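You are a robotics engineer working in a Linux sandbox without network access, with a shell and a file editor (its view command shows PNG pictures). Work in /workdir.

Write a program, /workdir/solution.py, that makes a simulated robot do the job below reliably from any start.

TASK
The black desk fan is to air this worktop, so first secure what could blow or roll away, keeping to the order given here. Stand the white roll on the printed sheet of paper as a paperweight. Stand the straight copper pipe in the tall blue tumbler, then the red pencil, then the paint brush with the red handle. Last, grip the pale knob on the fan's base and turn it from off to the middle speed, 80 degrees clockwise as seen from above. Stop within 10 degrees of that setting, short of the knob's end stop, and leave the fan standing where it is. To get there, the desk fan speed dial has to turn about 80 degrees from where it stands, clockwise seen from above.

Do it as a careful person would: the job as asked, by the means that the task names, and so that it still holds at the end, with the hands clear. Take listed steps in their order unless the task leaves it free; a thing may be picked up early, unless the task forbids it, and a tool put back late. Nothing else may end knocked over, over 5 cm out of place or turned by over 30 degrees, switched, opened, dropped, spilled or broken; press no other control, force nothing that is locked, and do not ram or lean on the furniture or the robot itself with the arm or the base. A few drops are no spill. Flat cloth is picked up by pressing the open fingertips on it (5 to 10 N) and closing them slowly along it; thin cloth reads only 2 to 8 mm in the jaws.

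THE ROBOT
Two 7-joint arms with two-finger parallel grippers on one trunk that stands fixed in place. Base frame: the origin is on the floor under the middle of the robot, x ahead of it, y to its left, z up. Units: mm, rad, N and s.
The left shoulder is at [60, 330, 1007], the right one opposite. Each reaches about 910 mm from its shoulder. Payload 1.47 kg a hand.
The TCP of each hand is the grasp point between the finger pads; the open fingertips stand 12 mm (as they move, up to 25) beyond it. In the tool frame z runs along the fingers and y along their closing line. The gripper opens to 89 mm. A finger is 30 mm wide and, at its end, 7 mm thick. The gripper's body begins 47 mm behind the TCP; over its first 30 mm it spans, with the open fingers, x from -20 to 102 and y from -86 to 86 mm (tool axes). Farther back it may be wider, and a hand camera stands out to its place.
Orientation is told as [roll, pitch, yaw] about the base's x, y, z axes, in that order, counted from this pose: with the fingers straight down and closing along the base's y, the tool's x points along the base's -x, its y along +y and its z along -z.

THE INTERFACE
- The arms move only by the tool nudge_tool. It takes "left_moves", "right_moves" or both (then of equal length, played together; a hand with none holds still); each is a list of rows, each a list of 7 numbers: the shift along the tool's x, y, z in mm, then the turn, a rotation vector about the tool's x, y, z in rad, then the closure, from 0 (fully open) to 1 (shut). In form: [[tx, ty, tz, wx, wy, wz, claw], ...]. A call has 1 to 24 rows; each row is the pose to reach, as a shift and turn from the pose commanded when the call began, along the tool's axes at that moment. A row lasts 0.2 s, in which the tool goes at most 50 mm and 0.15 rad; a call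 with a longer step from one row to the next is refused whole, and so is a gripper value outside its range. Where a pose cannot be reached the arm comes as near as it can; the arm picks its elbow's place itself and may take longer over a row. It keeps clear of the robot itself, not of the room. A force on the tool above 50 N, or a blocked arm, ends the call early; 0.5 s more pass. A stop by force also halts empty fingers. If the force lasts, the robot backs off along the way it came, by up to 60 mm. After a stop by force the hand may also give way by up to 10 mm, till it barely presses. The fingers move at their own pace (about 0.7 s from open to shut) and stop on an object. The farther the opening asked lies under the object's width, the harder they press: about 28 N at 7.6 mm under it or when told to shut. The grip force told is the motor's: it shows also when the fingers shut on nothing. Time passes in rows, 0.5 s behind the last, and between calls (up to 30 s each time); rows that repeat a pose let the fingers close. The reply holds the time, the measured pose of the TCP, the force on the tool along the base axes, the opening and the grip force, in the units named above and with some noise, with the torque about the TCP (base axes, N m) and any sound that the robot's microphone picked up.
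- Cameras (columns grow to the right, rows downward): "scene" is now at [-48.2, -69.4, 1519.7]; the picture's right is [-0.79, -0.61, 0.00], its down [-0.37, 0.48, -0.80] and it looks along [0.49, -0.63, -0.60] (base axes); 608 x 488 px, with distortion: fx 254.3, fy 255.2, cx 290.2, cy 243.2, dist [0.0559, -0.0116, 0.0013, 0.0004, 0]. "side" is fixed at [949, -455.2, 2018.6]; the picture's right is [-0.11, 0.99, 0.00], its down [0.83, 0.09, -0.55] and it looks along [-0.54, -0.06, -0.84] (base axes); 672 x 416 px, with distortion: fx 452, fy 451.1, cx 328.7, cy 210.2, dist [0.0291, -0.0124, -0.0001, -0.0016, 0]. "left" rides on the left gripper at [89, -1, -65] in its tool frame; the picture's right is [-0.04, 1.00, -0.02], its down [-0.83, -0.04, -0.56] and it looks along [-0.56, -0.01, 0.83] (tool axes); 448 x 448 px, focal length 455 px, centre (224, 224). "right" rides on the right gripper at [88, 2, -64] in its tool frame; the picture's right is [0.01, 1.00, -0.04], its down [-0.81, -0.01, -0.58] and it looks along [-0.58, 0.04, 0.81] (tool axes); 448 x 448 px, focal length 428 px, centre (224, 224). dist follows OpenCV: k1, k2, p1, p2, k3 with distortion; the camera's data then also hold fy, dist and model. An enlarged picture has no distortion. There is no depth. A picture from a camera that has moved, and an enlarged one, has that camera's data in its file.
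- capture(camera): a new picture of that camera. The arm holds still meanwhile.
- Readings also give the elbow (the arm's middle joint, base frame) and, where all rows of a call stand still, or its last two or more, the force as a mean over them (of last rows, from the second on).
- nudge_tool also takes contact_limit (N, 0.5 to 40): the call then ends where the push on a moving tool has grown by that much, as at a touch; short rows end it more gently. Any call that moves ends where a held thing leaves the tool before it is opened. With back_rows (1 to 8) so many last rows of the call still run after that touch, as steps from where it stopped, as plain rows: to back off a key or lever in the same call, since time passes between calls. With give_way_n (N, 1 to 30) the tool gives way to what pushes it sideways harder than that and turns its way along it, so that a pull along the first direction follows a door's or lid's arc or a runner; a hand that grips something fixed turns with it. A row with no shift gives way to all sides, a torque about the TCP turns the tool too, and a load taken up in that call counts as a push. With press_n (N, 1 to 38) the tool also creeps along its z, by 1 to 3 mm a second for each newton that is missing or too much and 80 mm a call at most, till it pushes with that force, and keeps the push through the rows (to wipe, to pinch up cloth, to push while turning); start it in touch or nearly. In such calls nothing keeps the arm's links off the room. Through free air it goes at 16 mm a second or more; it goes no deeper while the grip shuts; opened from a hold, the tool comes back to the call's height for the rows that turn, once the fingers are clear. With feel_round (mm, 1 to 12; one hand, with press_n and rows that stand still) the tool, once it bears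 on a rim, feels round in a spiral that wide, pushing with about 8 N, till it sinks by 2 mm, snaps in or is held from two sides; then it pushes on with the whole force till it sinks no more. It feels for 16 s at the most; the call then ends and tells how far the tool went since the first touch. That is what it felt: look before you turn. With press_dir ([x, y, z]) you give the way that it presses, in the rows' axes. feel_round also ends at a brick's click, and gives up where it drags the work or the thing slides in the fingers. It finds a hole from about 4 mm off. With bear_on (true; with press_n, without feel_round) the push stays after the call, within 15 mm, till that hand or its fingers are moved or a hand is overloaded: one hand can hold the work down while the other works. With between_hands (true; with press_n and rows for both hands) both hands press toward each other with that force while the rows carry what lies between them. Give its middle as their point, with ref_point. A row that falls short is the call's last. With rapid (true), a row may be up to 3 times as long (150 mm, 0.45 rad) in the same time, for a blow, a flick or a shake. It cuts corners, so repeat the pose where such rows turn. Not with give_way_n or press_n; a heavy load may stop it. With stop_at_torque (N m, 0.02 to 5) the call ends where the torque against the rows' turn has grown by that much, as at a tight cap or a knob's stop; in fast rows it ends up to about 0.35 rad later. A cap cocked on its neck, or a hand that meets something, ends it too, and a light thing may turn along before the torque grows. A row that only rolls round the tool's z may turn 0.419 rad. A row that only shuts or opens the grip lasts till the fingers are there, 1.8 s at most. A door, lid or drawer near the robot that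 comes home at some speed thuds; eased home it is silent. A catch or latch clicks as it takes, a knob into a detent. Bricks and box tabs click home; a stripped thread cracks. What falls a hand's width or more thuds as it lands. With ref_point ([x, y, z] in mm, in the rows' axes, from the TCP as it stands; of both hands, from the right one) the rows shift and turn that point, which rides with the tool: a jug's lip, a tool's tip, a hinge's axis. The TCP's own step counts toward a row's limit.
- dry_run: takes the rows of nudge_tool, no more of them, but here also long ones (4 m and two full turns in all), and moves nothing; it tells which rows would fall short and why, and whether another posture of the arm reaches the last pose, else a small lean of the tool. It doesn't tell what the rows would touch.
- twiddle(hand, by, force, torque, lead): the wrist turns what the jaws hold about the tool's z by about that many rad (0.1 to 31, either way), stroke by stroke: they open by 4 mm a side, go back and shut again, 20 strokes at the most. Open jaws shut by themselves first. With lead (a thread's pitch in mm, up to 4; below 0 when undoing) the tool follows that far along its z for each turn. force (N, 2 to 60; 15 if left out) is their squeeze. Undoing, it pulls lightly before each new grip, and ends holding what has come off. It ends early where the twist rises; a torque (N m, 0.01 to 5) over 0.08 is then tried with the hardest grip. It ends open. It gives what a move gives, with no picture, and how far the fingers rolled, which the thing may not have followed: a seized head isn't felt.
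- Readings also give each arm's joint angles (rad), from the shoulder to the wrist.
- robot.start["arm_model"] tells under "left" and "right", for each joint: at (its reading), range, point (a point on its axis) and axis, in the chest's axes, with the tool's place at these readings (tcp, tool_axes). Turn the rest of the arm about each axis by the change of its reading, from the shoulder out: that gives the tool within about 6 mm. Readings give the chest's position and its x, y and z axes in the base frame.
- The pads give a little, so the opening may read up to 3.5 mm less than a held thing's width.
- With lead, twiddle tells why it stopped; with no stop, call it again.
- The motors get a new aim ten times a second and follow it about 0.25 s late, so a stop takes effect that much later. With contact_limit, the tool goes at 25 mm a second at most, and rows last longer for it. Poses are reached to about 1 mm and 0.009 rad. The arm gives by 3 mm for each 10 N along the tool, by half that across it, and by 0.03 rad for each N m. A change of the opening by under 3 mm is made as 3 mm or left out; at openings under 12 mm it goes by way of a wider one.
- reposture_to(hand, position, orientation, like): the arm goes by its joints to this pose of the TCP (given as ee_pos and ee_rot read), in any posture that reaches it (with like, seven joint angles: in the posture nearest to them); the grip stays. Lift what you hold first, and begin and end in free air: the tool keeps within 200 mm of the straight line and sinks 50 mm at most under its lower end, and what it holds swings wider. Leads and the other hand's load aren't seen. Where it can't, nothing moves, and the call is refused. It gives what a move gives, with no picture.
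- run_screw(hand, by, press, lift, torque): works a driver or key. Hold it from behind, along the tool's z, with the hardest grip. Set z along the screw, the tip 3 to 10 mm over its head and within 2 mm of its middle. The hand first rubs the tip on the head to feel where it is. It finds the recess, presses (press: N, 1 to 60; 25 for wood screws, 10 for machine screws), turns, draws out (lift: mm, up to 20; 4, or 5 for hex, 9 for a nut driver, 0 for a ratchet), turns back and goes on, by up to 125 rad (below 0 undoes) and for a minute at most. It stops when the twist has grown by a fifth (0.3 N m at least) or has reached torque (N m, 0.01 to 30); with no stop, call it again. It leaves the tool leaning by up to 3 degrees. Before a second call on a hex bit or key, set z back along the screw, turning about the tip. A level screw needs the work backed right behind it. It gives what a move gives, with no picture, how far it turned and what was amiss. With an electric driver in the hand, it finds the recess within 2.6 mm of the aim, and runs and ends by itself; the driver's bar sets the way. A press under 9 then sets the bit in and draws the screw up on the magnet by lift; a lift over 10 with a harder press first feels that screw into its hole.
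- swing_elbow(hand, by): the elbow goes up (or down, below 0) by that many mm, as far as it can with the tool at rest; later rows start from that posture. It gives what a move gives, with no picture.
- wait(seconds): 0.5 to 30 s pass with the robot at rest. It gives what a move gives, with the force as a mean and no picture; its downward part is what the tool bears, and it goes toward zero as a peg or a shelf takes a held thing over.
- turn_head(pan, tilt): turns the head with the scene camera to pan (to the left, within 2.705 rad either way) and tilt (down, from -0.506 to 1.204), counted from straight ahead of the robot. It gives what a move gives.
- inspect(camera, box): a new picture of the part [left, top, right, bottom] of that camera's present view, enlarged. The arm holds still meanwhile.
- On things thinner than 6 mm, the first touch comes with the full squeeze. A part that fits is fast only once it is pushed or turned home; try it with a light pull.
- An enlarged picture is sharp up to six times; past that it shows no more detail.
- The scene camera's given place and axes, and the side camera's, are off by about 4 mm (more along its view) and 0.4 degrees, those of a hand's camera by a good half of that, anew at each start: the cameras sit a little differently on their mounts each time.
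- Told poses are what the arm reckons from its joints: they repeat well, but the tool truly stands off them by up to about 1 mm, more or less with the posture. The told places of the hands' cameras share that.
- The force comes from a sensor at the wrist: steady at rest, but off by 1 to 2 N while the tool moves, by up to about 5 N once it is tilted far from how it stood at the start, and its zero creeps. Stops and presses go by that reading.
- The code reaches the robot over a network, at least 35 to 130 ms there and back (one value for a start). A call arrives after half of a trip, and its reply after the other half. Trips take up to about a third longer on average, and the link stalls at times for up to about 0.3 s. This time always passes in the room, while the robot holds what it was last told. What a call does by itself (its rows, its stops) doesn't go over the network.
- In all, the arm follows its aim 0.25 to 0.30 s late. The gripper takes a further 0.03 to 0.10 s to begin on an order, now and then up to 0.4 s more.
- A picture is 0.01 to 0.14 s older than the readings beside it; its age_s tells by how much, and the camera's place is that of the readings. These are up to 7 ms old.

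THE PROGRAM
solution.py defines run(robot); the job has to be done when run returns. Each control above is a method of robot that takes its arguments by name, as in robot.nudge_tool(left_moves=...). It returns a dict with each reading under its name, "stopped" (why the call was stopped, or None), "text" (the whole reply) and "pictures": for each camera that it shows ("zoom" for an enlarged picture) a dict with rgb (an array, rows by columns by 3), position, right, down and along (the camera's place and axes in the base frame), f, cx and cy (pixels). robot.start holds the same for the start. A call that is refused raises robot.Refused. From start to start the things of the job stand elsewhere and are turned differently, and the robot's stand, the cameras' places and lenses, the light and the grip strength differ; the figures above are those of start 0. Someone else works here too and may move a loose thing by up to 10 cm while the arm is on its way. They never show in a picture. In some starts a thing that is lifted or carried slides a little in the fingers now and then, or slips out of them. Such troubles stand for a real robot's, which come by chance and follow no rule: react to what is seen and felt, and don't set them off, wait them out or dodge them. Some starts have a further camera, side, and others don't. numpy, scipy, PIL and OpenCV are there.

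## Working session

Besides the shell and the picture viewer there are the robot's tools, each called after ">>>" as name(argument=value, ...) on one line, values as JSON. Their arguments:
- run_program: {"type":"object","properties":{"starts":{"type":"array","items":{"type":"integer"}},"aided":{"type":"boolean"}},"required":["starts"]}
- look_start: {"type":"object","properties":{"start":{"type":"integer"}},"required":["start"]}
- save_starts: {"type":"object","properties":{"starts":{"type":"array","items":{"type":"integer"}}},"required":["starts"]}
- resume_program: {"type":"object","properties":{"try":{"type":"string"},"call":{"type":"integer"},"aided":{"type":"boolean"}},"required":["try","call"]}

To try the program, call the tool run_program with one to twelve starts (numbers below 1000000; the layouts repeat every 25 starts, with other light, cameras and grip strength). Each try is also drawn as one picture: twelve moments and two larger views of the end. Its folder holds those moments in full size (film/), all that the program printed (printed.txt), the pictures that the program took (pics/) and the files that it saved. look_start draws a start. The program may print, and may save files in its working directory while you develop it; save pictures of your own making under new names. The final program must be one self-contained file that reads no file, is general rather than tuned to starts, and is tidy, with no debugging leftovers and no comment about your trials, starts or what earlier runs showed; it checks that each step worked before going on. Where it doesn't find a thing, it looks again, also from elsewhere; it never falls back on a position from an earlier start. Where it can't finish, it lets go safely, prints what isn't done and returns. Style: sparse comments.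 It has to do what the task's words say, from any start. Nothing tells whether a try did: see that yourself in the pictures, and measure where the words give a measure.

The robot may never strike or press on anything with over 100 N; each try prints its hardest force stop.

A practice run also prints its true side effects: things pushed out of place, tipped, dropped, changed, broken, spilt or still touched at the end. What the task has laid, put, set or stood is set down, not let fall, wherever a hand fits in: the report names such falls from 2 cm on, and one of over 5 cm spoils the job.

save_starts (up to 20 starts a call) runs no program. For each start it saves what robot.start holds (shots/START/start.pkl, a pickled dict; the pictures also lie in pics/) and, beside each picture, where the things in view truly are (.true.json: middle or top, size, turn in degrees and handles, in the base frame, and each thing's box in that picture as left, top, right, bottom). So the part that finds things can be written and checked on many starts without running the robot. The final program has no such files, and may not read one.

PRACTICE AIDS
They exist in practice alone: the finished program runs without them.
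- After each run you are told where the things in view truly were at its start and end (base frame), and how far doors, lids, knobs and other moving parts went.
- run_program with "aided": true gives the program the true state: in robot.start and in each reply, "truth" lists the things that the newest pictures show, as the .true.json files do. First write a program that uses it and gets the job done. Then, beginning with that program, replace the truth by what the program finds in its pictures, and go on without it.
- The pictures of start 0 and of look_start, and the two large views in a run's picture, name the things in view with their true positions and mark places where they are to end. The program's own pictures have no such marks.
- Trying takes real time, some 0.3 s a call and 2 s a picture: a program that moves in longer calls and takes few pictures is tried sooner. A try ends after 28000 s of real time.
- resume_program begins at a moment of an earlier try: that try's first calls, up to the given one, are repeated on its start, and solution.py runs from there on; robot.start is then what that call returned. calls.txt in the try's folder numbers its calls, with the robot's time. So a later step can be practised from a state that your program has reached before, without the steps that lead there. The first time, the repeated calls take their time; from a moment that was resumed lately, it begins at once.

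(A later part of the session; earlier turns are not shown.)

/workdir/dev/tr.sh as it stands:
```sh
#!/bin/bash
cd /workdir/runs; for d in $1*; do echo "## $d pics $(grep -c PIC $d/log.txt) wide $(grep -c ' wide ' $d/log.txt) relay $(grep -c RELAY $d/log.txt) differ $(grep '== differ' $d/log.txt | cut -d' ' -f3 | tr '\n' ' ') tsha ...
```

>>> run_program(starts=[524,525,526,527,528,529,530,531,532,533,534,535])

```text
start 524: the program ran to its end; ended at 648 s after 395 calls; force stops 0; side effects: none; picture: runs/055_start524/film.png
truly, at the start (base frame, mm): masking film roll middle [772.0, 350.0, 984.0], turned -109.0 degrees; delivery note middle [801.0, 2.0, 934.0], its own corners [[723.0, 110.0, 934.0], [673.0, -35.0, 934.0], [879.0, -106.0, 934.0], [929.0, 39.0, 934.0]], 100% lying open; copper pipe offcut middle [651.0, 350.0, 941.0], turned -15.0 degrees; tall tumbler middle [496.0, 116.0, 1027.0], turned -169.0 degrees; carpenters pencil middle [482.0, 216.0, 938.0], turned -8.0 degrees; paint brush middle [738.0, 207.0, 943.0], turned 160.0 degrees; desk fan speed dial middle [554.0, -274.0, 983.0], turned to 0.0 degrees (shut 0.0, open 120.0); desk fan vanes middle [578.0, -291.0, 1209.0], turned to 0.0 degrees (shut 0.0, open 180.0); drink shaker lid middle [638.0, 542.0, 1128.0], turned 127.0 degrees
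truly, at the end (base frame, mm): masking film roll middle [800.0, 5.0, 985.0], turned 161.0 degrees; delivery note middle [800.0, 3.0, 934.0], its own corners [[722.0, 110.0, 934.0], [673.0, -35.0, 934.0], [879.0, -105.0, 934.0], [928.0, 40.0, 934.0]], 100% lying open; copper pipe offcut middle [493.0, 129.0, 1000.0], turned -40.0 degrees; tall tumbler middle [496.0, 116.0, 1027.0], turned -169.0 degrees; carpenters pencil middle [505.0, 113.0, 998.0], turned -100.0 degrees; paint brush middle [499.0, 114.0, 1051.0], turned 45.0 degrees; desk fan speed dial middle [554.0, -274.0, 983.0], turned to 80.2 degrees (shut 0.0, open 120.0)
truly, parts that move: desk fan speed dial turns from 0 (shut) to 120 (open) degrees: 0 at the start, 0 to 80.2 on the way, 80.2 at the end; desk fan vanes turns from 0 (shut) to 180 (open) degrees: 0 at the start, 0 to 77336.4 on the way, 77336.4 at the end; shallow glass cupboard door turns from 0 (shut) to 100 (open) degrees: 0 at the start, 0 to 0 on the way, 0 at the end; outer curved door turns from 0 (shut) to 80 (open) degrees: 0 at the start, 0 to 0 on the way, 0 at the end

start 525: the program ran to its end; ended at 564 s after 342 calls; force stops 0; side effects: none; picture: runs/055_start525/film.png
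truly, at the start (base frame, mm): masking film roll middle [611.0, -704.0, 925.0], turned 55.0 degrees; delivery note middle [476.0, -1012.0, 877.0], its own corners [[488.0, -888.0, 876.0], [363.0, -959.0, 876.0], [464.0, -1137.0, 877.0], [590.0, -1065.0, 876.0]], 100% lying open; copper pipe offcut middle [508.0, -554.0, 883.0], turned 60.0 degrees; tall tumbler middle [284.0, -940.0, 964.0], turned -14.0 degrees; carpenters pencil middle [385.0, -666.0, 880.0], turned 172.0 degrees; paint brush middle [629.0, -831.0, 884.0], turned -39.0 degrees; desk fan speed dial middle [102.0, -1070.0, 922.0], turned to 0.0 degrees (shut 0.0, open 120.0)
truly, at the end (base frame, mm): masking film roll middle [478.0, -1009.0, 925.0], turned -64.0 degrees; delivery note middle [476.0, -1012.0, 877.0], its own corners [[488.0, -888.0, 876.0], [363.0, -960.0, 876.0], [465.0, -1137.0, 877.0], [590.0, -1065.0, 876.0]], 100% lying open; copper pipe offcut middle [294.0, -953.0, 939.0], turned 165.0 degrees; tall tumbler middle [284.0, -940.0, 964.0], turned -14.0 degrees; carpenters pencil middle [300.0, -936.0, 941.0], turned -47.0 degrees; paint brush middle [286.0, -939.0, 986.0], turned -42.0 degrees; desk fan speed dial middle [102.0, -1070.0, 922.0], turned to 80.3 degrees (shut 0.0, open 120.0)
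truly, parts that move: desk fan speed dial turns from 0 (shut) to 120 (open) degrees: 0 at the start, 0 to 80.3 on the way, 80.3 at the end; desk fan vanes turns from 0 (shut) to 180 (open) degrees: 0 at the start, 0 to 147831 on the way, 147831 at the end; shallow glass cupboard door turns from 0 (shut) to 100 (open) degrees: 0 at the start, 0 to 0 on the way, 0 at the end; outer curved door turns from 0 (shut) to 80 (open) degrees: 0 at the start, 0 to 0 on the way, 0 at the end

start 526: the program ran to its end; ended at 601 s after 368 calls; force stops 0; side effects: none; picture: runs/055_start526/film.png
truly, at the start (base frame, mm): masking film roll middle [593.0, 777.0, 983.0], turned 106.0 degrees; delivery note middle [783.0, 496.0, 934.0], its own corners [[652.0, 522.0, 933.0], [715.0, 382.0, 933.0], [914.0, 471.0, 934.0], [851.0, 611.0, 933.0]], 100% lying open; copper pipe offcut middle [311.0, 577.0, 941.0], turned -156.0 degrees; tall tumbler middle [563.0, 253.0, 1027.0], turned -137.0 degrees; carpenters pencil middle [450.0, 435.0, 937.0], turned 83.0 degrees; paint brush middle [609.0, 646.0, 942.0], turned -136.0 degrees; desk fan speed dial middle [811.0, 71.0, 982.0], turned to 0.0 degrees (shut 0.0, open 120.0); drink shaker lid middle [291.0, 737.0, 1142.0], turned -138.0 degrees; drink shaker middle [291.0, 737.0, 1021.0], turned -138.0 degrees
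truly, at the end (base frame, mm): masking film roll middle [782.0, 497.0, 983.0], turned 16.0 degrees; delivery note middle [784.0, 497.0, 934.0], its own corners [[653.0, 522.0, 933.0], [716.0, 382.0, 933.0], [915.0, 471.0, 934.0], [852.0, 611.0, 933.0]], 100% lying open; copper pipe offcut middle [558.0, 238.0, 1000.0], turned -139.0 degrees; tall tumbler middle [563.0, 253.0, 1027.0], turned -137.0 degrees; carpenters pencil middle [554.0, 251.0, 1001.0], turned 36.0 degrees; paint brush middle [563.0, 253.0, 1050.0], turned -117.0 degrees; desk fan speed dial middle [811.0, 70.0, 982.0], turned to 79.3 degrees (shut 0.0, open 120.0)
truly, parts that move: desk fan speed dial turns from 0 (shut) to 120 (open) degrees: 0 at the start, 0 to 79.3 on the way, 79.3 at the end; shallow glass cupboard door turns from 0 (shut) to 100 (open) degrees: 0 at the start, 0 to 0 on the way, 0 at the end; desk fan vanes turns from 0 (shut) to 180 (open) degrees: 0 at the start, 0 to 194243 on the way, 194243 at the end

start 527: the program ran to its end; ended at 729 s after 432 calls; force stops 0; side effects: none; picture: runs/055_start527/film.png
truly, at the start (base frame, mm): masking film roll middle [738.0, 388.0, 946.0], turned -173.0 degrees; delivery note middle [789.0, 23.0, 898.0], its own corners [[712.0, 126.0, 898.0], [666.0, -14.0, 898.0], [865.0, -80.0, 898.0], [912.0, 61.0, 898.0]], 100% lying open; copper pipe offcut middle [568.0, 148.0, 905.0], turned -66.0 degrees; tall tumbler middle [496.0, 310.0, 988.0], turned 142.0 degrees; carpenters pencil middle [697.0, 145.0, 901.0], turned -7.0 degrees; paint brush middle [797.0, 299.0, 906.0], turned -9.0 degrees; desk fan speed dial middle [545.0, -267.0, 945.0], turned to 0.0 degrees (shut 0.0, open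 120.0); desk fan vanes middle [574.0, -270.0, 1163.0], turned to 0.0 degrees (shut 0.0, open 180.0); desk fan middle [615.0, -274.0, 1097.0], turned -96.0 degrees; drink shaker lid middle [655.0, 505.0, 1099.0], turned 124.0 degrees
truly, at the end (base frame, mm): masking film roll middle [788.0, 24.0, 946.0], turned 97.0 degrees; delivery note middle [788.0, 23.0, 898.0], its own corners [[712.0, 127.0, 898.0], [666.0, -14.0, 898.0], [865.0, -80.0, 898.0], [911.0, 60.0, 898.0]], 100% lying open; copper pipe offcut middle [493.0, 327.0, 962.0], turned 103.0 degrees; tall tumbler middle [496.0, 310.0, 988.0], turned 142.0 degrees; carpenters pencil middle [508.0, 311.0, 960.0], turned -83.0 degrees; paint brush middle [494.0, 309.0, 1012.0], turned 39.0 degrees; desk fan speed dial middle [545.0, -267.0, 945.0], turned to 80.3 degrees (shut 0.0, open 120.0)
truly, parts that move: desk fan speed dial turns from 0 (shut) to 120 (open) degrees: 0 at the start, 0 to 80.4 on the way, 80.3 at the end; desk fan vanes turns from 0 (shut) to 180 (open) degrees: 0 at the start, 0 to 98049.9 on the way, 98049.9 at the end; shallow glass cupboard door turns from 0 (shut) to 100 (open) degrees: 0 at the start, 0 to 0 on the way, 0 at the end

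start 528: the program ran to its end; ended at 607 s after 367 calls; force stops 0; side effects: none; picture: runs/055_start528/film.png
truly, at the start (base frame, mm): masking film roll middle [827.0, 254.0, 907.0], turned 51.0 degrees; delivery note middle [808.0, -92.0, 860.0], its own corners [[734.0, 6.0, 860.0], [690.0, -129.0, 860.0], [883.0, -191.0, 860.0], [926.0, -55.0, 860.0]], 100% lying open; copper pipe offcut middle [570.0, 186.0, 867.0], turned 5.0 degrees; tall tumbler middle [537.0, 96.0, 946.0], turned -163.0 degrees; carpenters pencil middle [488.0, -63.0, 863.0], turned 150.0 degrees; paint brush middle [780.0, 118.0, 868.0], turned -178.0 degrees; desk fan speed dial middle [567.0, -385.0, 905.0], turned to 0.0 degrees (shut 0.0, open 120.0); desk fan vanes middle [594.0, -381.0, 1115.0], turned to 0.0 degrees (shut 0.0, open 180.0)
truly, at the end (base frame, mm): masking film roll middle [784.0, -85.0, 907.0], turned -9.0 degrees; delivery note middle [807.0, -93.0, 860.0], its own corners [[734.0, 6.0, 860.0], [689.0, -128.0, 860.0], [881.0, -192.0, 860.0], [926.0, -58.0, 860.0]], 100% lying open; copper pipe offcut middle [545.0, 101.0, 921.0], turned -53.0 degrees; tall tumbler middle [537.0, 96.0, 946.0], turned -163.0 degrees; carpenters pencil middle [551.0, 94.0, 923.0], turned 39.0 degrees; paint brush middle [526.0, 98.0, 970.0], turned 2.0 degrees; desk fan speed dial middle [567.0, -385.0, 905.0], turned to 80.2 degrees (shut 0.0, open 120.0)
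truly, parts that move: desk fan speed dial turns from 0 (shut) to 120 (open) degrees: 0 at the start, 0 to 80.2 on the way, 80.2 at the end; desk fan vanes turns from 0 (shut) to 180 (open) degrees: 0 at the start, 0 to 58958.7 on the way, 58958.7 at the end; shallow glass cupboard door turns from 0 (shut) to 100 (open) degrees: 0 at the start, 0 to 0 on the way, 0 at the end; shallow china cupboard door turns from 0 (shut) to 100 (open) degrees: 0 at the start, 0 to 0 on the way, 0 at the end; outer curved door turns from 0 (shut) to 80 (open) degrees: 0 at the start, 0 to 0 on the way, 0 at the end

start 529: the program ran to its end; ended at 472 s after 282 calls; force stops 0; side effects: none; picture: runs/055_start529/film.png
truly, at the start (base frame, mm): masking film roll middle [871.0, -252.0, 882.0], turned 5.0 degrees; delivery note middle [875.0, -578.0, 838.0], its own corners [[818.0, -473.0, 838.0], [756.0, -596.0, 838.0], [931.0, -684.0, 838.0], [993.0, -560.0, 838.0]], 100% lying open; copper pipe offcut middle [652.0, -345.0, 844.0], turned -63.0 degrees; tall tumbler middle [674.0, -633.0, 921.0], turned 89.0 degrees; carpenters pencil middle [601.0, -456.0, 841.0], turned -109.0 degrees; paint brush middle [890.0, -358.0, 845.0], turned 171.0 degrees; desk fan speed dial middle [602.0, -852.0, 882.0], turned to 0.0 degrees (shut 0.0, open 120.0)
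truly, at the end (base frame, mm): masking film roll middle [875.0, -579.0, 882.0], turned -84.0 degrees; delivery note middle [875.0, -578.0, 838.0], its own corners [[819.0, -473.0, 838.0], [756.0, -595.0, 838.0], [930.0, -684.0, 838.0], [993.0, -561.0, 838.0]], 100% lying open; copper pipe offcut middle [678.0, -650.0, 898.0], turned 117.0 degrees; tall tumbler middle [674.0, -633.0, 921.0], turned 89.0 degrees; carpenters pencil middle [683.0, -628.0, 895.0], turned 107.0 degrees; paint brush middle [673.0, -633.0, 944.0], turned -24.0 degrees; desk fan speed dial middle [602.0, -853.0, 882.0], turned to 81.0 degrees (shut 0.0, open 120.0)
truly, parts that move: desk fan speed dial turns from 0 (shut) to 120 (open) degrees: 0 at the start, 0 to 81 on the way, 81 at the end; desk fan vanes turns from 0 (shut) to 180 (open) degrees: 0 at the start, 0 to 165265 on the way, 165265 at the end; shallow glass cupboard door turns from 0 (shut) to 100 (open) degrees: 0 at the start, 0 to 0 on the way, 0 at the end; outer curved door turns from 0 (shut) to 80 (open) degrees: 15.3 at the start, 15.3 to 15.3 on the way, 15.3 at the end; shallow china cupboard door turns from 0 (shut) to 100 (open) degrees: 18.8 at the start, 18.8 to 18.8 on the way, 18.8 at the end

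start 530: the program ran to its end; ended at 561 s after 346 calls; force stops 0; side effects: none; picture: runs/055_start530/film.png
truly, at the start (base frame, mm): masking film roll middle [710.0, 886.0, 922.0], turned 78.0 degrees; delivery note middle [766.0, 554.0, 875.0], its own corners [[687.0, 649.0, 875.0], [650.0, 511.0, 875.0], [845.0, 459.0, 875.0], [882.0, 597.0, 875.0]], 100% lying open; copper pipe offcut middle [535.0, 650.0, 882.0], turned -68.0 degrees; tall tumbler middle [543.0, 512.0, 962.0], turned -176.0 degrees; carpenters pencil middle [442.0, 690.0, 878.0], turned 129.0 degrees; paint brush middle [728.0, 763.0, 883.0], turned -175.0 degrees; desk fan speed dial middle [563.0, 217.0, 921.0], turned to 0.0 degrees (shut 0.0, open 120.0); desk fan vanes middle [585.0, 234.0, 1130.0], turned to 0.0 degrees (shut 0.0, open 180.0)
truly, at the end (base frame, mm): masking film roll middle [767.0, 553.0, 922.0], turned -11.0 degrees; delivery note middle [766.0, 554.0, 875.0], its own corners [[687.0, 649.0, 875.0], [650.0, 511.0, 875.0], [845.0, 459.0, 875.0], [882.0, 597.0, 875.0]], 100% lying open; copper pipe offcut middle [544.0, 516.0, 934.0], turned -27.0 degrees; tall tumbler middle [543.0, 512.0, 962.0], turned -176.0 degrees; carpenters pencil middle [556.0, 507.0, 937.0], turned 64.0 degrees; paint brush middle [542.0, 504.0, 984.0], turned 39.0 degrees; desk fan speed dial middle [564.0, 217.0, 921.0], turned to 80.3 degrees (shut 0.0, open 120.0)
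truly, parts that move: desk fan speed dial turns from 0 (shut) to 120 (open) degrees: 0 at the start, 0 to 80.3 on the way, 80.3 at the end; desk fan vanes turns from 0 (shut) to 180 (open) degrees: 0 at the start, 0 to 85215.9 on the way, 85215.9 at the end; outer curved door turns from 0 (shut) to 80 (open) degrees: 0 at the start, 0 to 0 on the way, 0 at the end; shallow glass cupboard door turns from 0 (shut) to 100 (open) degrees: 19.2 at the start, 19.2 to 19.2 on the way, 19.2 at the end

start 531: the program ran to its end; ended at 598 s after 364 calls; force stops 0; side effects: none; picture: runs/055_start531/film.png
truly, at the start (base frame, mm): masking film roll middle [692.0, -635.0, 970.0], turned -61.0 degrees; delivery note middle [447.0, -887.0, 922.0], its own corners [[480.0, -759.0, 922.0], [338.0, -813.0, 922.0], [413.0, -1015.0, 922.0], [556.0, -962.0, 922.0]], 100% lying open; copper pipe offcut middle [396.0, -577.0, 929.0], turned -53.0 degrees; tall tumbler middle [260.0, -686.0, 1015.0], turned 4.0 degrees; carpenters pencil middle [428.0, -453.0, 926.0], turned 6.0 degrees; paint brush middle [603.0, -694.0, 931.0], turned -43.0 degrees; desk fan speed dial middle [95.0, -872.0, 971.0], turned to 0.0 degrees (shut 0.0, open 120.0)
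truly, at the end (base frame, mm): masking film roll middle [446.0, -888.0, 971.0], turned 178.0 degrees; delivery note middle [447.0, -886.0, 922.0], its own corners [[480.0, -758.0, 922.0], [338.0, -812.0, 922.0], [414.0, -1014.0, 922.0], [557.0, -961.0, 922.0]], 100% lying open; copper pipe offcut middle [269.0, -691.0, 988.0], turned 97.0 degrees; tall tumbler middle [259.0, -685.0, 1015.0], turned 4.0 degrees; carpenters pencil middle [251.0, -695.0, 985.0], turned 143.0 degrees; paint brush middle [261.0, -672.0, 1039.0], turned -108.0 degrees; desk fan speed dial middle [95.0, -873.0, 971.0], turned to 79.8 degrees (shut 0.0, open 120.0)
truly, parts that move: desk fan speed dial turns from 0 (shut) to 120 (open) degrees: 0 at the start, 0 to 79.8 on the way, 79.8 at the end; desk fan vanes turns from 0 (shut) to 180 (open) degrees: 0 at the start, 0 to 121962 on the way, 121962 at the end; shallow glass cupboard door turns from 0 (shut) to 100 (open) degrees: 18.2 at the start, 18.2 to 18.2 on the way, 18.2 at the end

start 532: the program ran to its end; ended at 629 s after 388 calls; force stops 0; side effects: none; picture: runs/055_start532/film.png
truly, at the start (base frame, mm): masking film roll middle [338.0, 817.0, 1025.0], turned -165.0 degrees; delivery note middle [594.0, 597.0, 976.0], its own corners [[456.0, 610.0, 975.0], [535.0, 471.0, 975.0], [732.0, 583.0, 976.0], [653.0, 722.0, 975.0]], 100% lying open; copper pipe offcut middle [103.0, 581.0, 983.0], turned 145.0 degrees; tall tumbler middle [230.0, 441.0, 1072.0], turned -116.0 degrees; carpenters pencil middle [401.0, 395.0, 979.0], turned 46.0 degrees; paint brush middle [402.0, 741.0, 984.0], turned -135.0 degrees; desk fan speed dial middle [668.0, 153.0, 1026.0], turned to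 0.0 degrees (shut 0.0, open 120.0)
truly, at the end (base frame, mm): masking film roll middle [597.0, 598.0, 1025.0], turned 105.0 degrees; delivery note middle [594.0, 597.0, 976.0], its own corners [[456.0, 610.0, 975.0], [535.0, 471.0, 975.0], [732.0, 583.0, 976.0], [653.0, 722.0, 975.0]], 100% lying open; copper pipe offcut middle [241.0, 448.0, 1044.0], turned -16.0 degrees; tall tumbler middle [230.0, 441.0, 1072.0], turned -116.0 degrees; carpenters pencil middle [222.0, 447.0, 1042.0], turned -142.0 degrees; paint brush middle [223.0, 443.0, 1097.0], turned 76.0 degrees; desk fan speed dial middle [669.0, 152.0, 1026.0], turned to 81.3 degrees (shut 0.0, open 120.0)
truly, parts that move: desk fan speed dial turns from 0 (shut) to 120 (open) degrees: 0 at the start, 0 to 81.3 on the way, 81.3 at the end; desk fan vanes turns from 0 (shut) to 180 (open) degrees: 0 at the start, 0 to 57996.7 on the way, 57996.7 at the end; shallow glass cupboard door turns from 0 (shut) to 100 (open) degrees: 0 at the start, 0 to 0 on the way, 0 at the end

start 533: the program ran to its end; ended at 668 s after 404 calls; force stops 0; side effects: none; picture: runs/055_start533/film.png
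truly, at the start (base frame, mm): masking film roll middle [768.0, 848.0, 944.0], turned -151.0 degrees; delivery note middle [778.0, 519.0, 897.0], its own corners [[697.0, 619.0, 897.0], [657.0, 476.0, 897.0], [859.0, 419.0, 897.0], [899.0, 561.0, 897.0]], 100% lying open; copper pipe offcut middle [674.0, 634.0, 904.0], turned 11.0 degrees; tall tumbler middle [540.0, 832.0, 987.0], turned -95.0 degrees; carpenters pencil middle [477.0, 877.0, 900.0], turned 87.0 degrees; paint brush middle [740.0, 739.0, 905.0], turned -176.0 degrees; desk fan speed dial middle [539.0, 193.0, 944.0], turned to 0.0 degrees (shut 0.0, open 120.0); desk fan vanes middle [565.0, 204.0, 1162.0], turned to 0.0 degrees (shut 0.0, open 180.0); desk fan middle [604.0, 220.0, 1096.0], turned -68.0 degrees
truly, at the end (base frame, mm): masking film roll middle [778.0, 518.0, 944.0], turned 118.0 degrees; delivery note middle [779.0, 519.0, 897.0], its own corners [[698.0, 619.0, 897.0], [657.0, 477.0, 897.0], [859.0, 418.0, 897.0], [900.0, 561.0, 897.0]], 100% lying open; copper pipe offcut middle [577.0, 841.0, 961.0], turned -164.0 degrees; tall tumbler middle [563.0, 832.0, 987.0], turned -83.0 degrees; carpenters pencil middle [568.0, 831.0, 958.0], turned -73.0 degrees; paint brush middle [564.0, 834.0, 1010.0], turned 38.0 degrees; desk fan speed dial middle [539.0, 193.0, 944.0], turned to 80.3 degrees (shut 0.0, open 120.0)
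truly, parts that move: desk fan speed dial turns from 0 (shut) to 120 (open) degrees: 0 at the start, 0 to 80.3 on the way, 80.3 at the end; desk fan vanes turns from 0 (shut) to 180 (open) degrees: 0 at the start, 0 to 56819.7 on the way, 56819.7 at the end; shallow glass cupboard door turns from 0 (shut) to 100 (open) degrees: 19.7 at the start, 19.7 to 19.7 on the way, 19.7 at the end

start 534: the program ran to its end; ended at 663 s after 392 calls; force stops 0; side effects: none; picture: runs/055_start534/film.png
truly, at the start (base frame, mm): masking film roll middle [677.0, 874.0, 889.0], turned -172.0 degrees; delivery note middle [743.0, 532.0, 845.0], its own corners [[667.0, 624.0, 845.0], [631.0, 492.0, 845.0], [819.0, 440.0, 845.0], [855.0, 573.0, 845.0]], 100% lying open; copper pipe offcut middle [531.0, 691.0, 851.0], turned -166.0 degrees; tall tumbler middle [432.0, 645.0, 928.0], turned -8.0 degrees; carpenters pencil middle [490.0, 776.0, 848.0], turned 166.0 degrees; paint brush middle [699.0, 751.0, 852.0], turned 149.0 degrees; desk fan speed dial middle [527.0, 199.0, 889.0], turned to 0.0 degrees (shut 0.0, open 120.0); desk fan vanes middle [548.0, 215.0, 1091.0], turned to 0.0 degrees (shut 0.0, open 180.0); desk fan middle [579.0, 238.0, 1030.0], turned -52.0 degrees
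truly, at the end (base frame, mm): masking film roll middle [743.0, 533.0, 889.0], turned 98.0 degrees; delivery note middle [743.0, 535.0, 845.0], its own corners [[667.0, 627.0, 845.0], [631.0, 494.0, 845.0], [819.0, 443.0, 845.0], [855.0, 575.0, 845.0]], 100% lying open; copper pipe offcut middle [438.0, 652.0, 904.0], turned -177.0 degrees; tall tumbler middle [432.0, 645.0, 928.0], turned -8.0 degrees; carpenters pencil middle [438.0, 667.0, 907.0], turned 60.0 degrees; paint brush middle [435.0, 648.0, 950.0], turned 65.0 degrees; desk fan speed dial middle [527.0, 199.0, 889.0], turned to 80.3 degrees (shut 0.0, open 120.0)
truly, parts that move: desk fan speed dial turns from 0 (shut) to 120 (open) degrees: 0 at the start, 0 to 80.3 on the way, 80.3 at the end; desk fan vanes turns from 0 (shut) to 180 (open) degrees: 0 at the start, 0 to 58594.1 on the way, 58594.1 at the end; shallow glass cupboard door turns from 0 (shut) to 100 (open) degrees: 0 at the start, 0 to 0 on the way, 0 at the end; outer curved door turns from 0 (shut) to 80 (open) degrees: 15.6 at the start, 15.6 to 15.6 on the way, 15.6 at the end; shallow china cupboard door turns from 0 (shut) to 100 (open) degrees: 0 at the start, 0 to 0 on the way, 0 at the end

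start 535: the program ran to its end; ended at 1328 s after 761 calls; force stops 0; side effects: none; picture: runs/055_start535/film.png
truly, at the start (base frame, mm): masking film roll middle [507.0, 798.0, 992.0], turned -46.0 degrees; delivery note middle [713.0, 507.0, 944.0], its own corners [[582.0, 541.0, 943.0], [637.0, 395.0, 943.0], [844.0, 473.0, 944.0], [789.0, 619.0, 943.0]], 100% lying open; copper pipe offcut middle [285.0, 579.0, 951.0], turned 61.0 degrees; tall tumbler middle [440.0, 396.0, 1038.0], turned 162.0 degrees; carpenters pencil middle [284.0, 446.0, 947.0], turned 141.0 degrees; paint brush middle [546.0, 669.0, 952.0], turned -139.0 degrees; desk fan speed dial middle [701.0, 107.0, 993.0], turned to 0.0 degrees (shut 0.0, open 120.0); drink shaker lid middle [323.0, 759.0, 1141.0], turned 136.0 degrees; drink shaker middle [323.0, 759.0, 1027.0], turned 136.0 degrees
truly, at the end (base frame, mm): masking film roll middle [734.0, 496.0, 992.0], turned -134.0 degrees; delivery note middle [710.0, 507.0, 944.0], its own corners [[579.0, 540.0, 943.0], [634.0, 395.0, 943.0], [841.0, 473.0, 944.0], [786.0, 619.0, 944.0]], 100% lying open; copper pipe offcut middle [439.0, 379.0, 1011.0], turned 50.0 degrees; tall tumbler middle [440.0, 396.0, 1038.0], turned 162.0 degrees; carpenters pencil middle [426.0, 418.0, 1014.0], turned 128.0 degrees; paint brush middle [441.0, 394.0, 1062.0], turned -121.0 degrees; desk fan speed dial middle [702.0, 107.0, 993.0], turned to 81.3 degrees (shut 0.0, open 120.0)
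truly, parts that move: desk fan speed dial turns from 0 (shut) to 120 (open) degrees: 0 at the start, 0 to 81.3 on the way, 81.3 at the end; desk fan vanes turns from 0 (shut) to 180 (open) degrees: 0 at the start, 0 to 53257.6 on the way, 53257.6 at the end
```

```bash
cd /workdir && dev/tr.sh 055 | cut -c1-170
```

```text
## 055_start524 pics 49 wide 0 relay 0 differ 0.76 0.61 0.85  tshare 1.0 1.0 1.0 
## 055_start525 pics 45 wide 0 relay 1 differ 0.88 0.59 1.05  tshare 0.99 1.0 1.0 
## 055_start526 pics 50 wide 0 relay 0 differ 0.71 0.35 0.65  tshare 1.0 1.0 1.0 
## 055_start527 pics 54 wide 0 relay 1 differ 0.74 0.75 1.07  tshare 1.0 1.0 1.0 
## 055_start528 pics 48 wide 0 relay 0 differ 0.95 0.34 0.41  tshare 1.0 1.0 1.0 
## 055_start529 pics 42 wide 0 relay 0 differ 1.02 0.47 1.02  tshare 1.0 1.0 1.0 
## 055_start530 pics 48 wide 0 relay 0 differ 0.98 0.79 0.99  tshare 1.0 1.0 1.0 
291:TROUBLE Trouble the arm was stopped: stopped (left hand): the held thing left the tool; the commanded pose is now the measured one 
## 055_start531 pics 45 wide 0 relay 0 differ 1.09 0.7 0.86  tshare 1.0 1.0 0.98 
## 055_start532 pics 59 wide 7 relay 0 differ 0.84 0.76 0.81  tshare 1.0 1.0 1.0 
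## 055_start533 pics 51 wide 0 relay 0 differ 1.02 0.49 0.8  tshare 1.0 1.0 1.0 
240:TROUBLE Trouble a finger met something at the pencil 
## 055_start534 pics 49 wide 0 relay 0 differ 1.05 0.38 0.87  tshare 0.98 1.0 1.0 
314:TROUBLE Trouble the brush met the tumbler's rim 
## 055_start535 pics 103 wide 22 relay 0 differ 1.07 0.38 0.74  tshare 0.99 1.0 1.0 
186:TROUBLE Trouble the arm was stopped: stopped (left hand): the held thing left the tool; the commanded pose is now the measured one 
271:TROUBLE NoWay no arm can take the roll to its place 
337:TROUBLE Trouble a finger met the roll 
683:   NOWAY the arm took another posture than planned
```

```bash
cd /workdir; grep -n "find \['tumbler\|plan_pick\|TROUBLE\|find \['pencil" runs/055_start533/log.txt | cut -c1-150; sed -n '226,241p' runs/055_start533/log.txt | cut -c1-200
```

```text
115:== plan_pick [] left tilt 70 u along 0 71 skew 0.0 open 89 cost 1.7  cpu2
168:== find ['tumbler'] [538.8 831.2 896.7] yaw 0 [ 74.1  74.1 182.7]  cpu2
174:== plan_pick [] left tilt 30 u along 46 0 skew 0.0 open 39 cost 3.8  cpu4
207:== find ['tumbler'] [538.8 831.4 896.7] yaw 0 [ 74.1  74.1 182.8]  cpu2
212:== find ['tumbler'] [538.8 831.3 896.7] yaw 0 [ 74.3  74.3 183.1]  cpu2
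217:== find ['pencil'] [475.8 869.1 896.7] yaw -93 [131.   14.8   7. ]  cpu1
218:== plan_pick [] left tilt 45 u along 50 0 skew 0.0 open 28 cost 5.4  cpu10
240:TROUBLE Trouble a finger met something at the pencil 
258:== find ['tumbler'] [560.6 832.  896.7] yaw 0 [ 74.3  74.3 183.3]  cpu1
262:== find ['pencil'] [461.6 817.7 896.7] yaw -92 [130.5  14.1   7. ]  cpu1
263:== plan_pick [] left tilt 45 u along 50 0 skew 0.0 open 40 cost 3.6  cpu3
303:== find ['tumbler'] [560.9 831.6 896.7] yaw 0 [ 74.2  74.2 183. ]  cpu1
308:== find ['tumbler'] [560.8 831.6 896.7] yaw 0 [ 74.2  74.2 182.9]  cpu1
313:== plan_pick [] left tilt 15 u along -66 0 skew 0.0 open 76 cost 3.4  cpu4
363:== find ['tumbler'] [564.9 832.9 896.7] yaw 0 [ 75.6  75.6 177.1]  cpu2
  197 t335.8 repos l take>grasp>swing>reposture [ 547.2  662.  1233.1] F [ 0.3  0.4 -0.6] M [0.03, -0.11, -0.02] g 27.5  
  198 t337.5 repos l take>grasp>swing>reposture [ 506.1  769.7 1304.1] F [ 0.1  0.2 -0.7] M [0.06, -0.1, 0.0] g 27.5  
  199 t339.2 repos l take>grasp>swing>reposture [ 442.5  837.8 1285.1] F [ 0.1  0.6 -0.6] M [0.09, -0.05, 0.01] g 27.5  
  200 t340.8 repos l take>grasp>swing>reposture [ 413.5  846.3 1184.2] F [ 0.1  0.2 -0.8] M [0.09, -0.03, 0.02] g 27.5  
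  201 t342.1 repos l take>grasp>swing>reposture [ 435.6  806.6 1088. ] F [ 0.4  0.2 -0.3] M [0.01, 0.02, 0.04] g 27.5  
  202 t343.3 repos l take>grasp>swing>reposture [ 470.4  759.3 1032.4] F [ 0.8 -0.4 -0.8] M [0.04, 0.05, 0.05] g 27.5  
   PIC 31 left  check_place
== share pencil 1.0
  204 t344.7 nudge l take>grasp>move [473.4 812.2 981.8] F [-0.2  0.3 -0.4] M [0.03, -0.04, -0.03] g 27.5  
   PIC 32 left  check_place
== share pencil 1.0
  206 t347.9 nudge l take>grasp>close_on>lower>feel [472.8 813.2 931.8] F [-0.2  0.2  0. ] M [0.04, -0.01, 0.02] g 27.5 STOP stopped in row 11 (left hand): the force on the tool changed by as much as 
  207 t349.4 nudge l take>grasp>leaving_by [473.1 811.4 979.6] F [ 0.   0.7 -0.5] M [-0.02, -0.01, -0.02] g 27.5  
!! grasp [] Trouble a finger met something at the pencil
TROUBLE Trouble a finger met something at the pencil 
== free_hands []  cpu0
```

```bash
cd /workdir && sed -n '280,316p' runs/055_start534/log.txt | cut -c1-190; echo; grep -n "PIC.*wide\|== find\|plan_pick\|TROUBLE" runs/055_start535/log.txt | cut -c1-140 | head -50; grep -n "PIC.*wide" runs/055_start532/log.txt | cut -c1-140
```

```text
  236 t398.0 repos l insert>swing>reposture [675.7 756.4 994.6] F [ 0.1 -0.3  0.2] M [0.05, 0.13, 0.03] g 49.6  
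  237 t399.5 repos l insert>swing>reposture [ 694.8  733.3 1071.3] F [ 0.  -0.5  0. ] M [0.03, 0.1, 0.05] g 49.6  
  238 t401.7 repos l insert>swing>reposture [ 637.2  711.7 1138.4] F [-0.1 -0.2 -0.2] M [0.0, 0.09, 0.02] g 49.6  
  239 t403.1 repos l insert>swing>reposture [ 573.2  690.2 1184.2] F [-0.3 -0.4 -0.1] M [0.02, 0.08, 0.02] g 49.6  
  240 t404.5 repos l insert>swing>reposture [ 506.3  669.2 1210.4] F [0.  0.  0.3] M [-0.06, 0.09, 0.02] g 49.6  
  241 t405.7 repos l insert>swing>reposture [ 455.1  651.5 1215. ] F [ 0.2 -0.2  0.2] M [-0.04, 0.08, 0.04] g 49.6  
  242 t406.9 repos l insert>swing>reposture [ 428.9  639.3 1210.8] F [-0.1 -0.5  0. ] M [-0.01, 0.07, 0.04] g 49.6  
  243 t410.2 nudge l insert>feel [ 427.2  635.9 1161.3] F [ 0.3 -0.5  1.2] M [-0.03, 0.09, 0.06] g 49.6 STOP stopped in row 13 (left hand): the force on the tool changed by as much as was as
  244 t412.0 nudge l insert>leaving_by [ 428.8  639.9 1209.9] F [ 0.1 -0.2 -0.1] M [-0.03, 0.07, 0.04] g 49.3  
  245 t413.2 nudge l insert>free_hands>jaws [ 428.7  640.1 1209.9] F [ 0.1 -0.2  0. ] M [-0.05, 0.08, 0.04] g 49.3  
  246 t417.9 repos l insert>free_hands>set_down>swing>reposture [ 451.6  655.7 1203.9] F [-0.1 -0.4  0.2] M [-0.03, 0.08, 0.04] g 49.3  
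  247 t419.0 repos l insert>free_hands>set_down>swing>reposture [ 476.8  671.4 1196.6] F [-0.2 -0.2  0.2] M [-0.04, 0.07, 0.0] g 49.3  
  248 t420.3 repos l insert>free_hands>set_down>swing>reposture [ 508.   688.3 1187.9] F [-0.1 -0.3  0. ] M [0.0, 0.08, 0.03] g 49.3  
  249 t421.7 repos l insert>free_hands>set_down>swing>reposture [ 565.4  712.3 1172.1] F [-0.1 -0.3 -0.2] M [0.01, 0.1, 0.03] g 49.3  
  250 t423.0 repos l insert>free_hands>set_down>swing>reposture [ 629.2  723.3 1155.2] F [ 0.1 -0.1 -0.1] M [-0.03, 0.12, 0.02] g 49.3  
  251 t425.2 repos l insert>free_hands>set_down>swing>reposture [ 699.5  716.1 1135.1] F [ 0.  -0.2 -0.2] M [-0.01, 0.08, 0.04] g 49.3  
  252 t426.4 repos l insert>free_hands>set_down>swing>reposture [ 789.1  429.2 1139.9] F [ 0.6 -0.3 -0.4] M [0.04, 0.15, 0.05] g 49.3  
  253 t428.3 repos l insert>free_hands>set_down>swing>reposture [ 770.   217.5 1164.2] F [ 0.4 -0.2 -0.1] M [0.07, 0.17, 0.02] g 49.3  
  254 t429.5 repos l insert>free_hands>set_down>swing>reposture [ 686.5   33.7 1203.5] F [ 0.5  0.  -0.1] M [0.07, 0.16, -0.01] g 49.3  
  255 t431.4 repos l insert>free_hands>set_down>swing>reposture [ 670.6   27.6 1170.3] F [ 0.4 -0.4 -0.2] M [0.1, 0.15, 0.03] g 49.3  
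  256 t432.6 repos l insert>free_hands>set_down>swing>reposture [ 650.8   19.3 1146.4] F [ 0.3 -0.1  0. ] M [0.07, 0.15, 0.02] g 49.3  
  257 t433.6 repos l insert>free_hands>set_down>swing>reposture [ 629.3    8.6 1127.5] F [ 0.2 -0.3  0.2] M [0.09, 0.15, 0.04] g 49.3  
  258 t434.7 repos l insert>free_hands>set_down>swing>reposture [ 601.1   -6.5 1110.7] F [ 0.6 -0.4  0.4] M [0.09, 0.23, 0.04] g 49.3  
  259 t435.8 repos l insert>free_hands>set_down>swing>reposture [ 555.3  -31.2 1086.4] F [ 0.7 -0.4  0.3] M [0.09, 0.23, 0.07] g 49.3  
  260 t437.5 repos l insert>free_hands>set_down>swing>reposture [ 494.7  -32.2 1055.4] F [ 0.3 -0.3  0. ] M [0.05, 0.17, 0.06] g 49.3  
  261 t439.3 repos l insert>free_hands>set_down>swing>reposture [492.3 -35.5 975.6] F [ 0.4 -0.2  0.1] M [0.04, 0.18, 0.05] g 49.3  
  262 t440.2 repos l insert>free_hands>set_down>swing>reposture [486.9 -35.9 928.5] F [ 0.  -0.4  0.1] M [0.06, 0.13, 0.04] g 49.3  
  263 t442.9 nudge l insert>free_hands>set_down>lower>feel [486.6 -34.6 879.1] F [-0.1 -0.6  0.7] M [0.07, 0.05, 0.05] g 48.7  
  264 t445.0 nudge l insert>free_hands>set_down>lower>feel [486.8 -35.  875.9] F [ 0.1 -0.3  1.3] M [0.04, 0.08, 0.06] g 48.7 STOP stopped in row 7 (left hand): the force on the tool changed
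  265 t446.6 nudge l insert>free_hands>set_down>jaws [486.8 -35.  876. ] F [ 0.1 -0.3  0.7] M [0.05, 0.1, 0.05] g 73.6  
  266 t449.2 nudge l insert>free_hands>set_down>leaving_by [449.2 -43.9 992. ] F [ 0.2 -0.4  0.8] M [0.07, 0.11, 0.05] g 73.6  
== set_down []  cpu3
== free_hands []  cpu4
!! insert [] Trouble the brush met the tumbler's rim
TROUBLE Trouble the brush met the tumbler's rim 
== free_hands []  cpu0
  267 t451.1 nudge l look_inside>find>face>jaws [449.5 -43.9 992. ] F [ 0.2 -0.4  0.9] M [0.08, 0.12, 0.06] g 88.5  

162:== find ['sheet'] [713.7 507.1 943.5] yaw 21 [220.9 155.5   0.5]  cpu2
168:== find ['roll'] [506.9 798.5 943.5] yaw 0 [72.  72.  97.3]  cpu1
169:== plan_pick [] left tilt 40 d along 0 73 skew 0.0 open 89 cost 0.7  cpu3
186:TROUBLE Trouble the arm was stopped: stopped (left hand): the held thing left the tool; the commanded pose is now the measured one 
220:   PIC 28 left roll find wide el75 [2.2, 2.3, 5.2]
225:== find ['roll'] [455.9 834.5 943.5] yaw 0 [73.2 73.2 99. ]  cpu21
229:== find ['sheet'] [713.8 507.  943.5] yaw 21 [221.5 155.3   0.5]  cpu2
251:   PIC 33 left roll find wide el75 [2.1, 2.7, 3.9]
261:   PIC 35 left roll find wide el60 [4.5, 4.9, 5.8]
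265:   PIC 36 left roll find wide el75 [4.4, 5.8, 6.8]
269:== find ['roll'] [ 505.4 1116.9  943.5] yaw 0 [ 75.6  75.6 102.2]  cpu39
270:!! plan_pick [] NoWay no arm can take the roll to its place
271:TROUBLE NoWay no arm can take the roll to its place 
298:   PIC 40 left roll find wide el60 [4.1, 6.0, 6.1]
301:   PIC 41 left roll find wide el75 [4.0, 4.3, 4.8]
310:   PIC 43 left roll find wide el75 [2.3, 4.3, 5.2]
316:== find ['roll'] [456.  834.2 943.5] yaw 0 [72.7 72.7 98.3]  cpu38
320:== find ['sheet'] [713.6 507.3 943.5] yaw 21 [221.1 156.    0.5]  cpu1
324:== find ['roll'] [440.  859.1 943.5] yaw 0 [75.5 75.5 79.9]  cpu1
325:== plan_pick [] left tilt 50 d along 0 56 skew 0.0 open 89 cost 1.3  cpu3
337:TROUBLE Trouble a finger met the roll 
364:   PIC 51 left roll find wide el75 [2.3, 3.7, 4.9]
372:   PIC 52 left roll find wide el45 [2.8, 6.9]
380:   PIC 53 left roll find wide el60 [5.1, 5.6, 7.1]
383:   PIC 54 left roll find wide el75 [5.4, 5.8, 6.8]
386:   PIC 55 left roll find wide el75 [3.7, 5.8, 6.8]
389:   PIC 56 left roll find wide el75 [2.3, 5.8, 5.8]
405:== find ['roll'] [621.  517.7 982.7] yaw -68 [78.4 78.4 83. ] LYING top -68 cpu65
411:== find ['sheet'] [713.4 506.7 943.5] yaw 21 [220.3 155.6   0.5]  cpu1
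434:   PIC 64 left roll find wide el75 [5.0, 5.3, 6.8]
444:   PIC 66 left roll find wide el75 [2.5, 5.4, 5.6]
454:   PIC 67 left roll find wide el75 [5.8, 6.2, 6.2]
459:   PIC 68 left roll find wide el75 [4.9, 5.8, 6.1]
468:   PIC 69 right roll find wide el75 [6.9, 8.4, 8.9]
477:   PIC 70 left roll find wide el75 [1.6, 5.0, 5.7]
495:   PIC 72 right roll find wide el60 [4.1, 5.2, 7.2]
501:   PIC 73 left roll find wide el75 [6.8, 7.0, 8.0]
504:   PIC 74 left roll find wide el75 [0.5, 2.1, 5.2]
519:== find ['roll'] [449.9 840.1 943.5] yaw 0 [ 72.8  72.8 103.4]  cpu72
520:== plan_pick [] left tilt 50 d along 0 79 skew 0.0 open 89 cost 1.7  cpu3
573:== find ['roll'] [733.3 496.6 943.5] yaw 0 [69.4 69.4 98.5]  cpu10
590:== find ['sheet'] [710.  506.4 943.5] yaw 21 [221.  156.4   0.5]  cpu2
595:== find ['tumbler'] [440.9 395.3 943.5] yaw 0 [ 77.3  77.3 190.6]  cpu2
598:== find ['pipe'] [284.8 579.4 943.5] yaw -119 [127.2  14.1  14. ]  cpu1
599:== plan_pick [] left tilt 30 u along 48 0 skew 0.0 open 40 cost 4.3  cpu4
640:== find ['tumbler'] [441.1 395.6 943.5] yaw 0 [ 77.4  77.4 190.8]  cpu2
645:== find ['tumbler'] [441.1 395.6 943.5] yaw 0 [ 77.4  77.4 190.8]  cpu2
649:== find ['pencil'] [290.5 440.5 943.5] yaw 141 [136.9  14.7   7. ]  cpu2
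650:== plan_pick [] left tilt 45 u along 52 0 skew 0.0 open 41 cost 3.7  cpu4
709:== find ['tumbler'] [441.1 395.6 943.5] yaw 0 [ 77.4  77.4 190.9]  cpu1
181:   PIC 29 left tumbler find wide el45 [8.9]
190:   PIC 30 right tumbler find wide el60 [6.5]
196:   PIC 31 left tumbler find wide el75 [6.6]
201:   PIC 32 left tumbler find wide el75 [5.2, 7.7, 8.5]
204:   PIC 33 left tumbler find wide el75 []
208:   PIC 34 left tumbler find wide el60 []
212:   PIC 35 left tumbler find wide el75 [0.7]
```

```bash
cd /workdir && cat dev/show.py; cat > dev/pk.py <<'EOF'
import sys,pickle,numpy as np
from PIL import Image,ImageDraw
run=sys.argv[1]; L=pickle.load(open(f'/workdir/runs/{run}/log.pkl','rb'))[1]; ks=[int(k) for k in sys.argv[2:]]; c=330
im=Image.new('RGB',(4*c,c*((len(ks)+3)//4)))
for i,k in enumerate(ks):
    p=Image.fromarray(np.asarray(L[k][2]['rgb'],np.uint8)).resize((c,c)); ImageDraw.Draw(p).text((4,4),f"{k} {L[k][1]['tag']}",fill='yellow'); im.paste(p,(i%4*c,i//4*c))
im.save('/tmp/m.png')
EOF
python3 dev/pk.py 055_start535 26 27 28 29 31 32 37 44 46 48 58 76; sed -n '241,258p' runs/055_start533/log.txt | cut -c1-150
```

```text
# show.py OUT cols cell run:tagprefix[:k] ...
from common import *
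from PIL import Image, ImageDraw
out,cols,cell=sys.argv[1],int(sys.argv[2]),int(sys.argv[3]); ims=[]
for a in sys.argv[4:]:
    run,tag,*k=a.split(':'); st,P,T=survey_log(f'/workdir/runs/{run}/log.pkl')
    Q=[(i,p) for i,p in enumerate(P) if (str(i) in tag.split(',') if tag[0].isdigit() else p.rd['tag'].startswith(tag))]
    if k: Q=[Q[int(j)] for j in k[0].split(",") if int(j)<len(Q)]
    for i,p in Q:
        im=Image.fromarray(p.rgb).resize((cell,cell),Image.LANCZOS); ImageDraw.Draw(im).text((3,3),f'{run} #{i} {p.rd["tag"]}',fill=(255,255,0)); ims.append(im)
W=Image.new('RGB',(cols*cell,-(-len(ims)//cols)*cell))
for i,im in enumerate(ims): W.paste(im,(i%cols*cell,i//cols*cell))
W.save(out)
== free_hands []  cpu0
  208 t351.3 nudge l look_inside>find>face>jaws [472.8 811.4 979.2] F [-0.1  0.  -0.7] M [0.04, 0.0, 0.0] g 88.8  
  209 t352.4 repos l look_inside>find>face>swing>reposture [ 472.9  788.  1004.7] F [ 0.1  0.4 -0.6] M [0.03, -0.01, 0.01] g 88.8  
  210 t353.3 repos l look_inside>find>face>swing>reposture [ 469.6  759.8 1032.6] F [ 0.1  0.2 -1.1] M [0.09, 0.01, 0.01] g 88.8  
  211 t355.2 repos l look_inside>find>face>swing>reposture [ 441.1  798.3 1072.6] F [ 0.1  0.5 -0.7] M [0.04, 0.0, 0.01] g 88.8  
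  212 t356.4 repos l look_inside>find>face>swing>reposture [ 420.   830.2 1126.8] F [ 0.1  0.4 -1. ] M [0.11, -0.02, 0.02] g 88.8  
  213 t357.8 repos l look_inside>find>face>swing>reposture [ 416.8  853.2 1224.6] F [ 0.   0.4 -0.3] M [0.04, -0.03, 0.01] g 88.8  
  214 t359.4 repos l look_inside>find>face>swing>reposture [ 461.1  822.9 1297.3] F [ 0.4  0.5 -0.9] M [0.12, -0.08, 0.04] g 88.8  
  215 t360.9 repos l look_inside>find>face>swing>reposture [ 517.9  750.2 1293. ] F [ 0.5  0.4 -0.7] M [0.06, -0.11, 0.01] g 88.8  
  216 t362.4 repos l look_inside>find>face>swing>reposture [ 549.1  640.8 1215. ] F [ 0.5  0.3 -0.6] M [0.02, -0.11, -0.02] g 88.8  
  217 t364.6 repos l look_inside>find>face>swing>reposture [ 518.   522.9 1101.9] F [ 0.6  0.3 -0.6] M [-0.02, -0.09, -0.04] g 88.8  
  218 t366.0 repos l look_inside>find>face>swing>reposture [ 538.1  713.9 1147.1] F [0.5 0.6 0. ] M [-0.03, -0.02, -0.02] g 88.8  
  219 t367.3 repos l look_inside>find>face>swing>reposture [ 510.5  820.3 1176.7] F [ 0.4  0.5 -1. ] M [0.05, -0.07, 0.0] g 88.8  
  220 t368.5 repos l look_inside>find>face>swing>reposture [ 479.9  874.6 1189.2] F [ 0.3  0.3 -0.7] M [0.04, -0.04, 0.01] g 88.8  
  221 t369.8 repos l look_inside>find>face>swing>reposture [ 471.9  874.1 1194.2] F [ 0.4  0.2 -0.7] M [0.03, -0.01, 0.02] g 88.8  
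  222 t371.1 repos l look_inside>find>face>swing>reposture [ 494.2  819.  1214.5] F [ 0.5  0.4 -0.7] M [-0.03, 0.01, -0.01] g 88.8  
   PIC 33 left tumbler find  el88 [0.1]
== find ['tumbler'] [560.6 832.  896.7] yaw 0 [ 74.3  74.3 183.3]  cpu1
```

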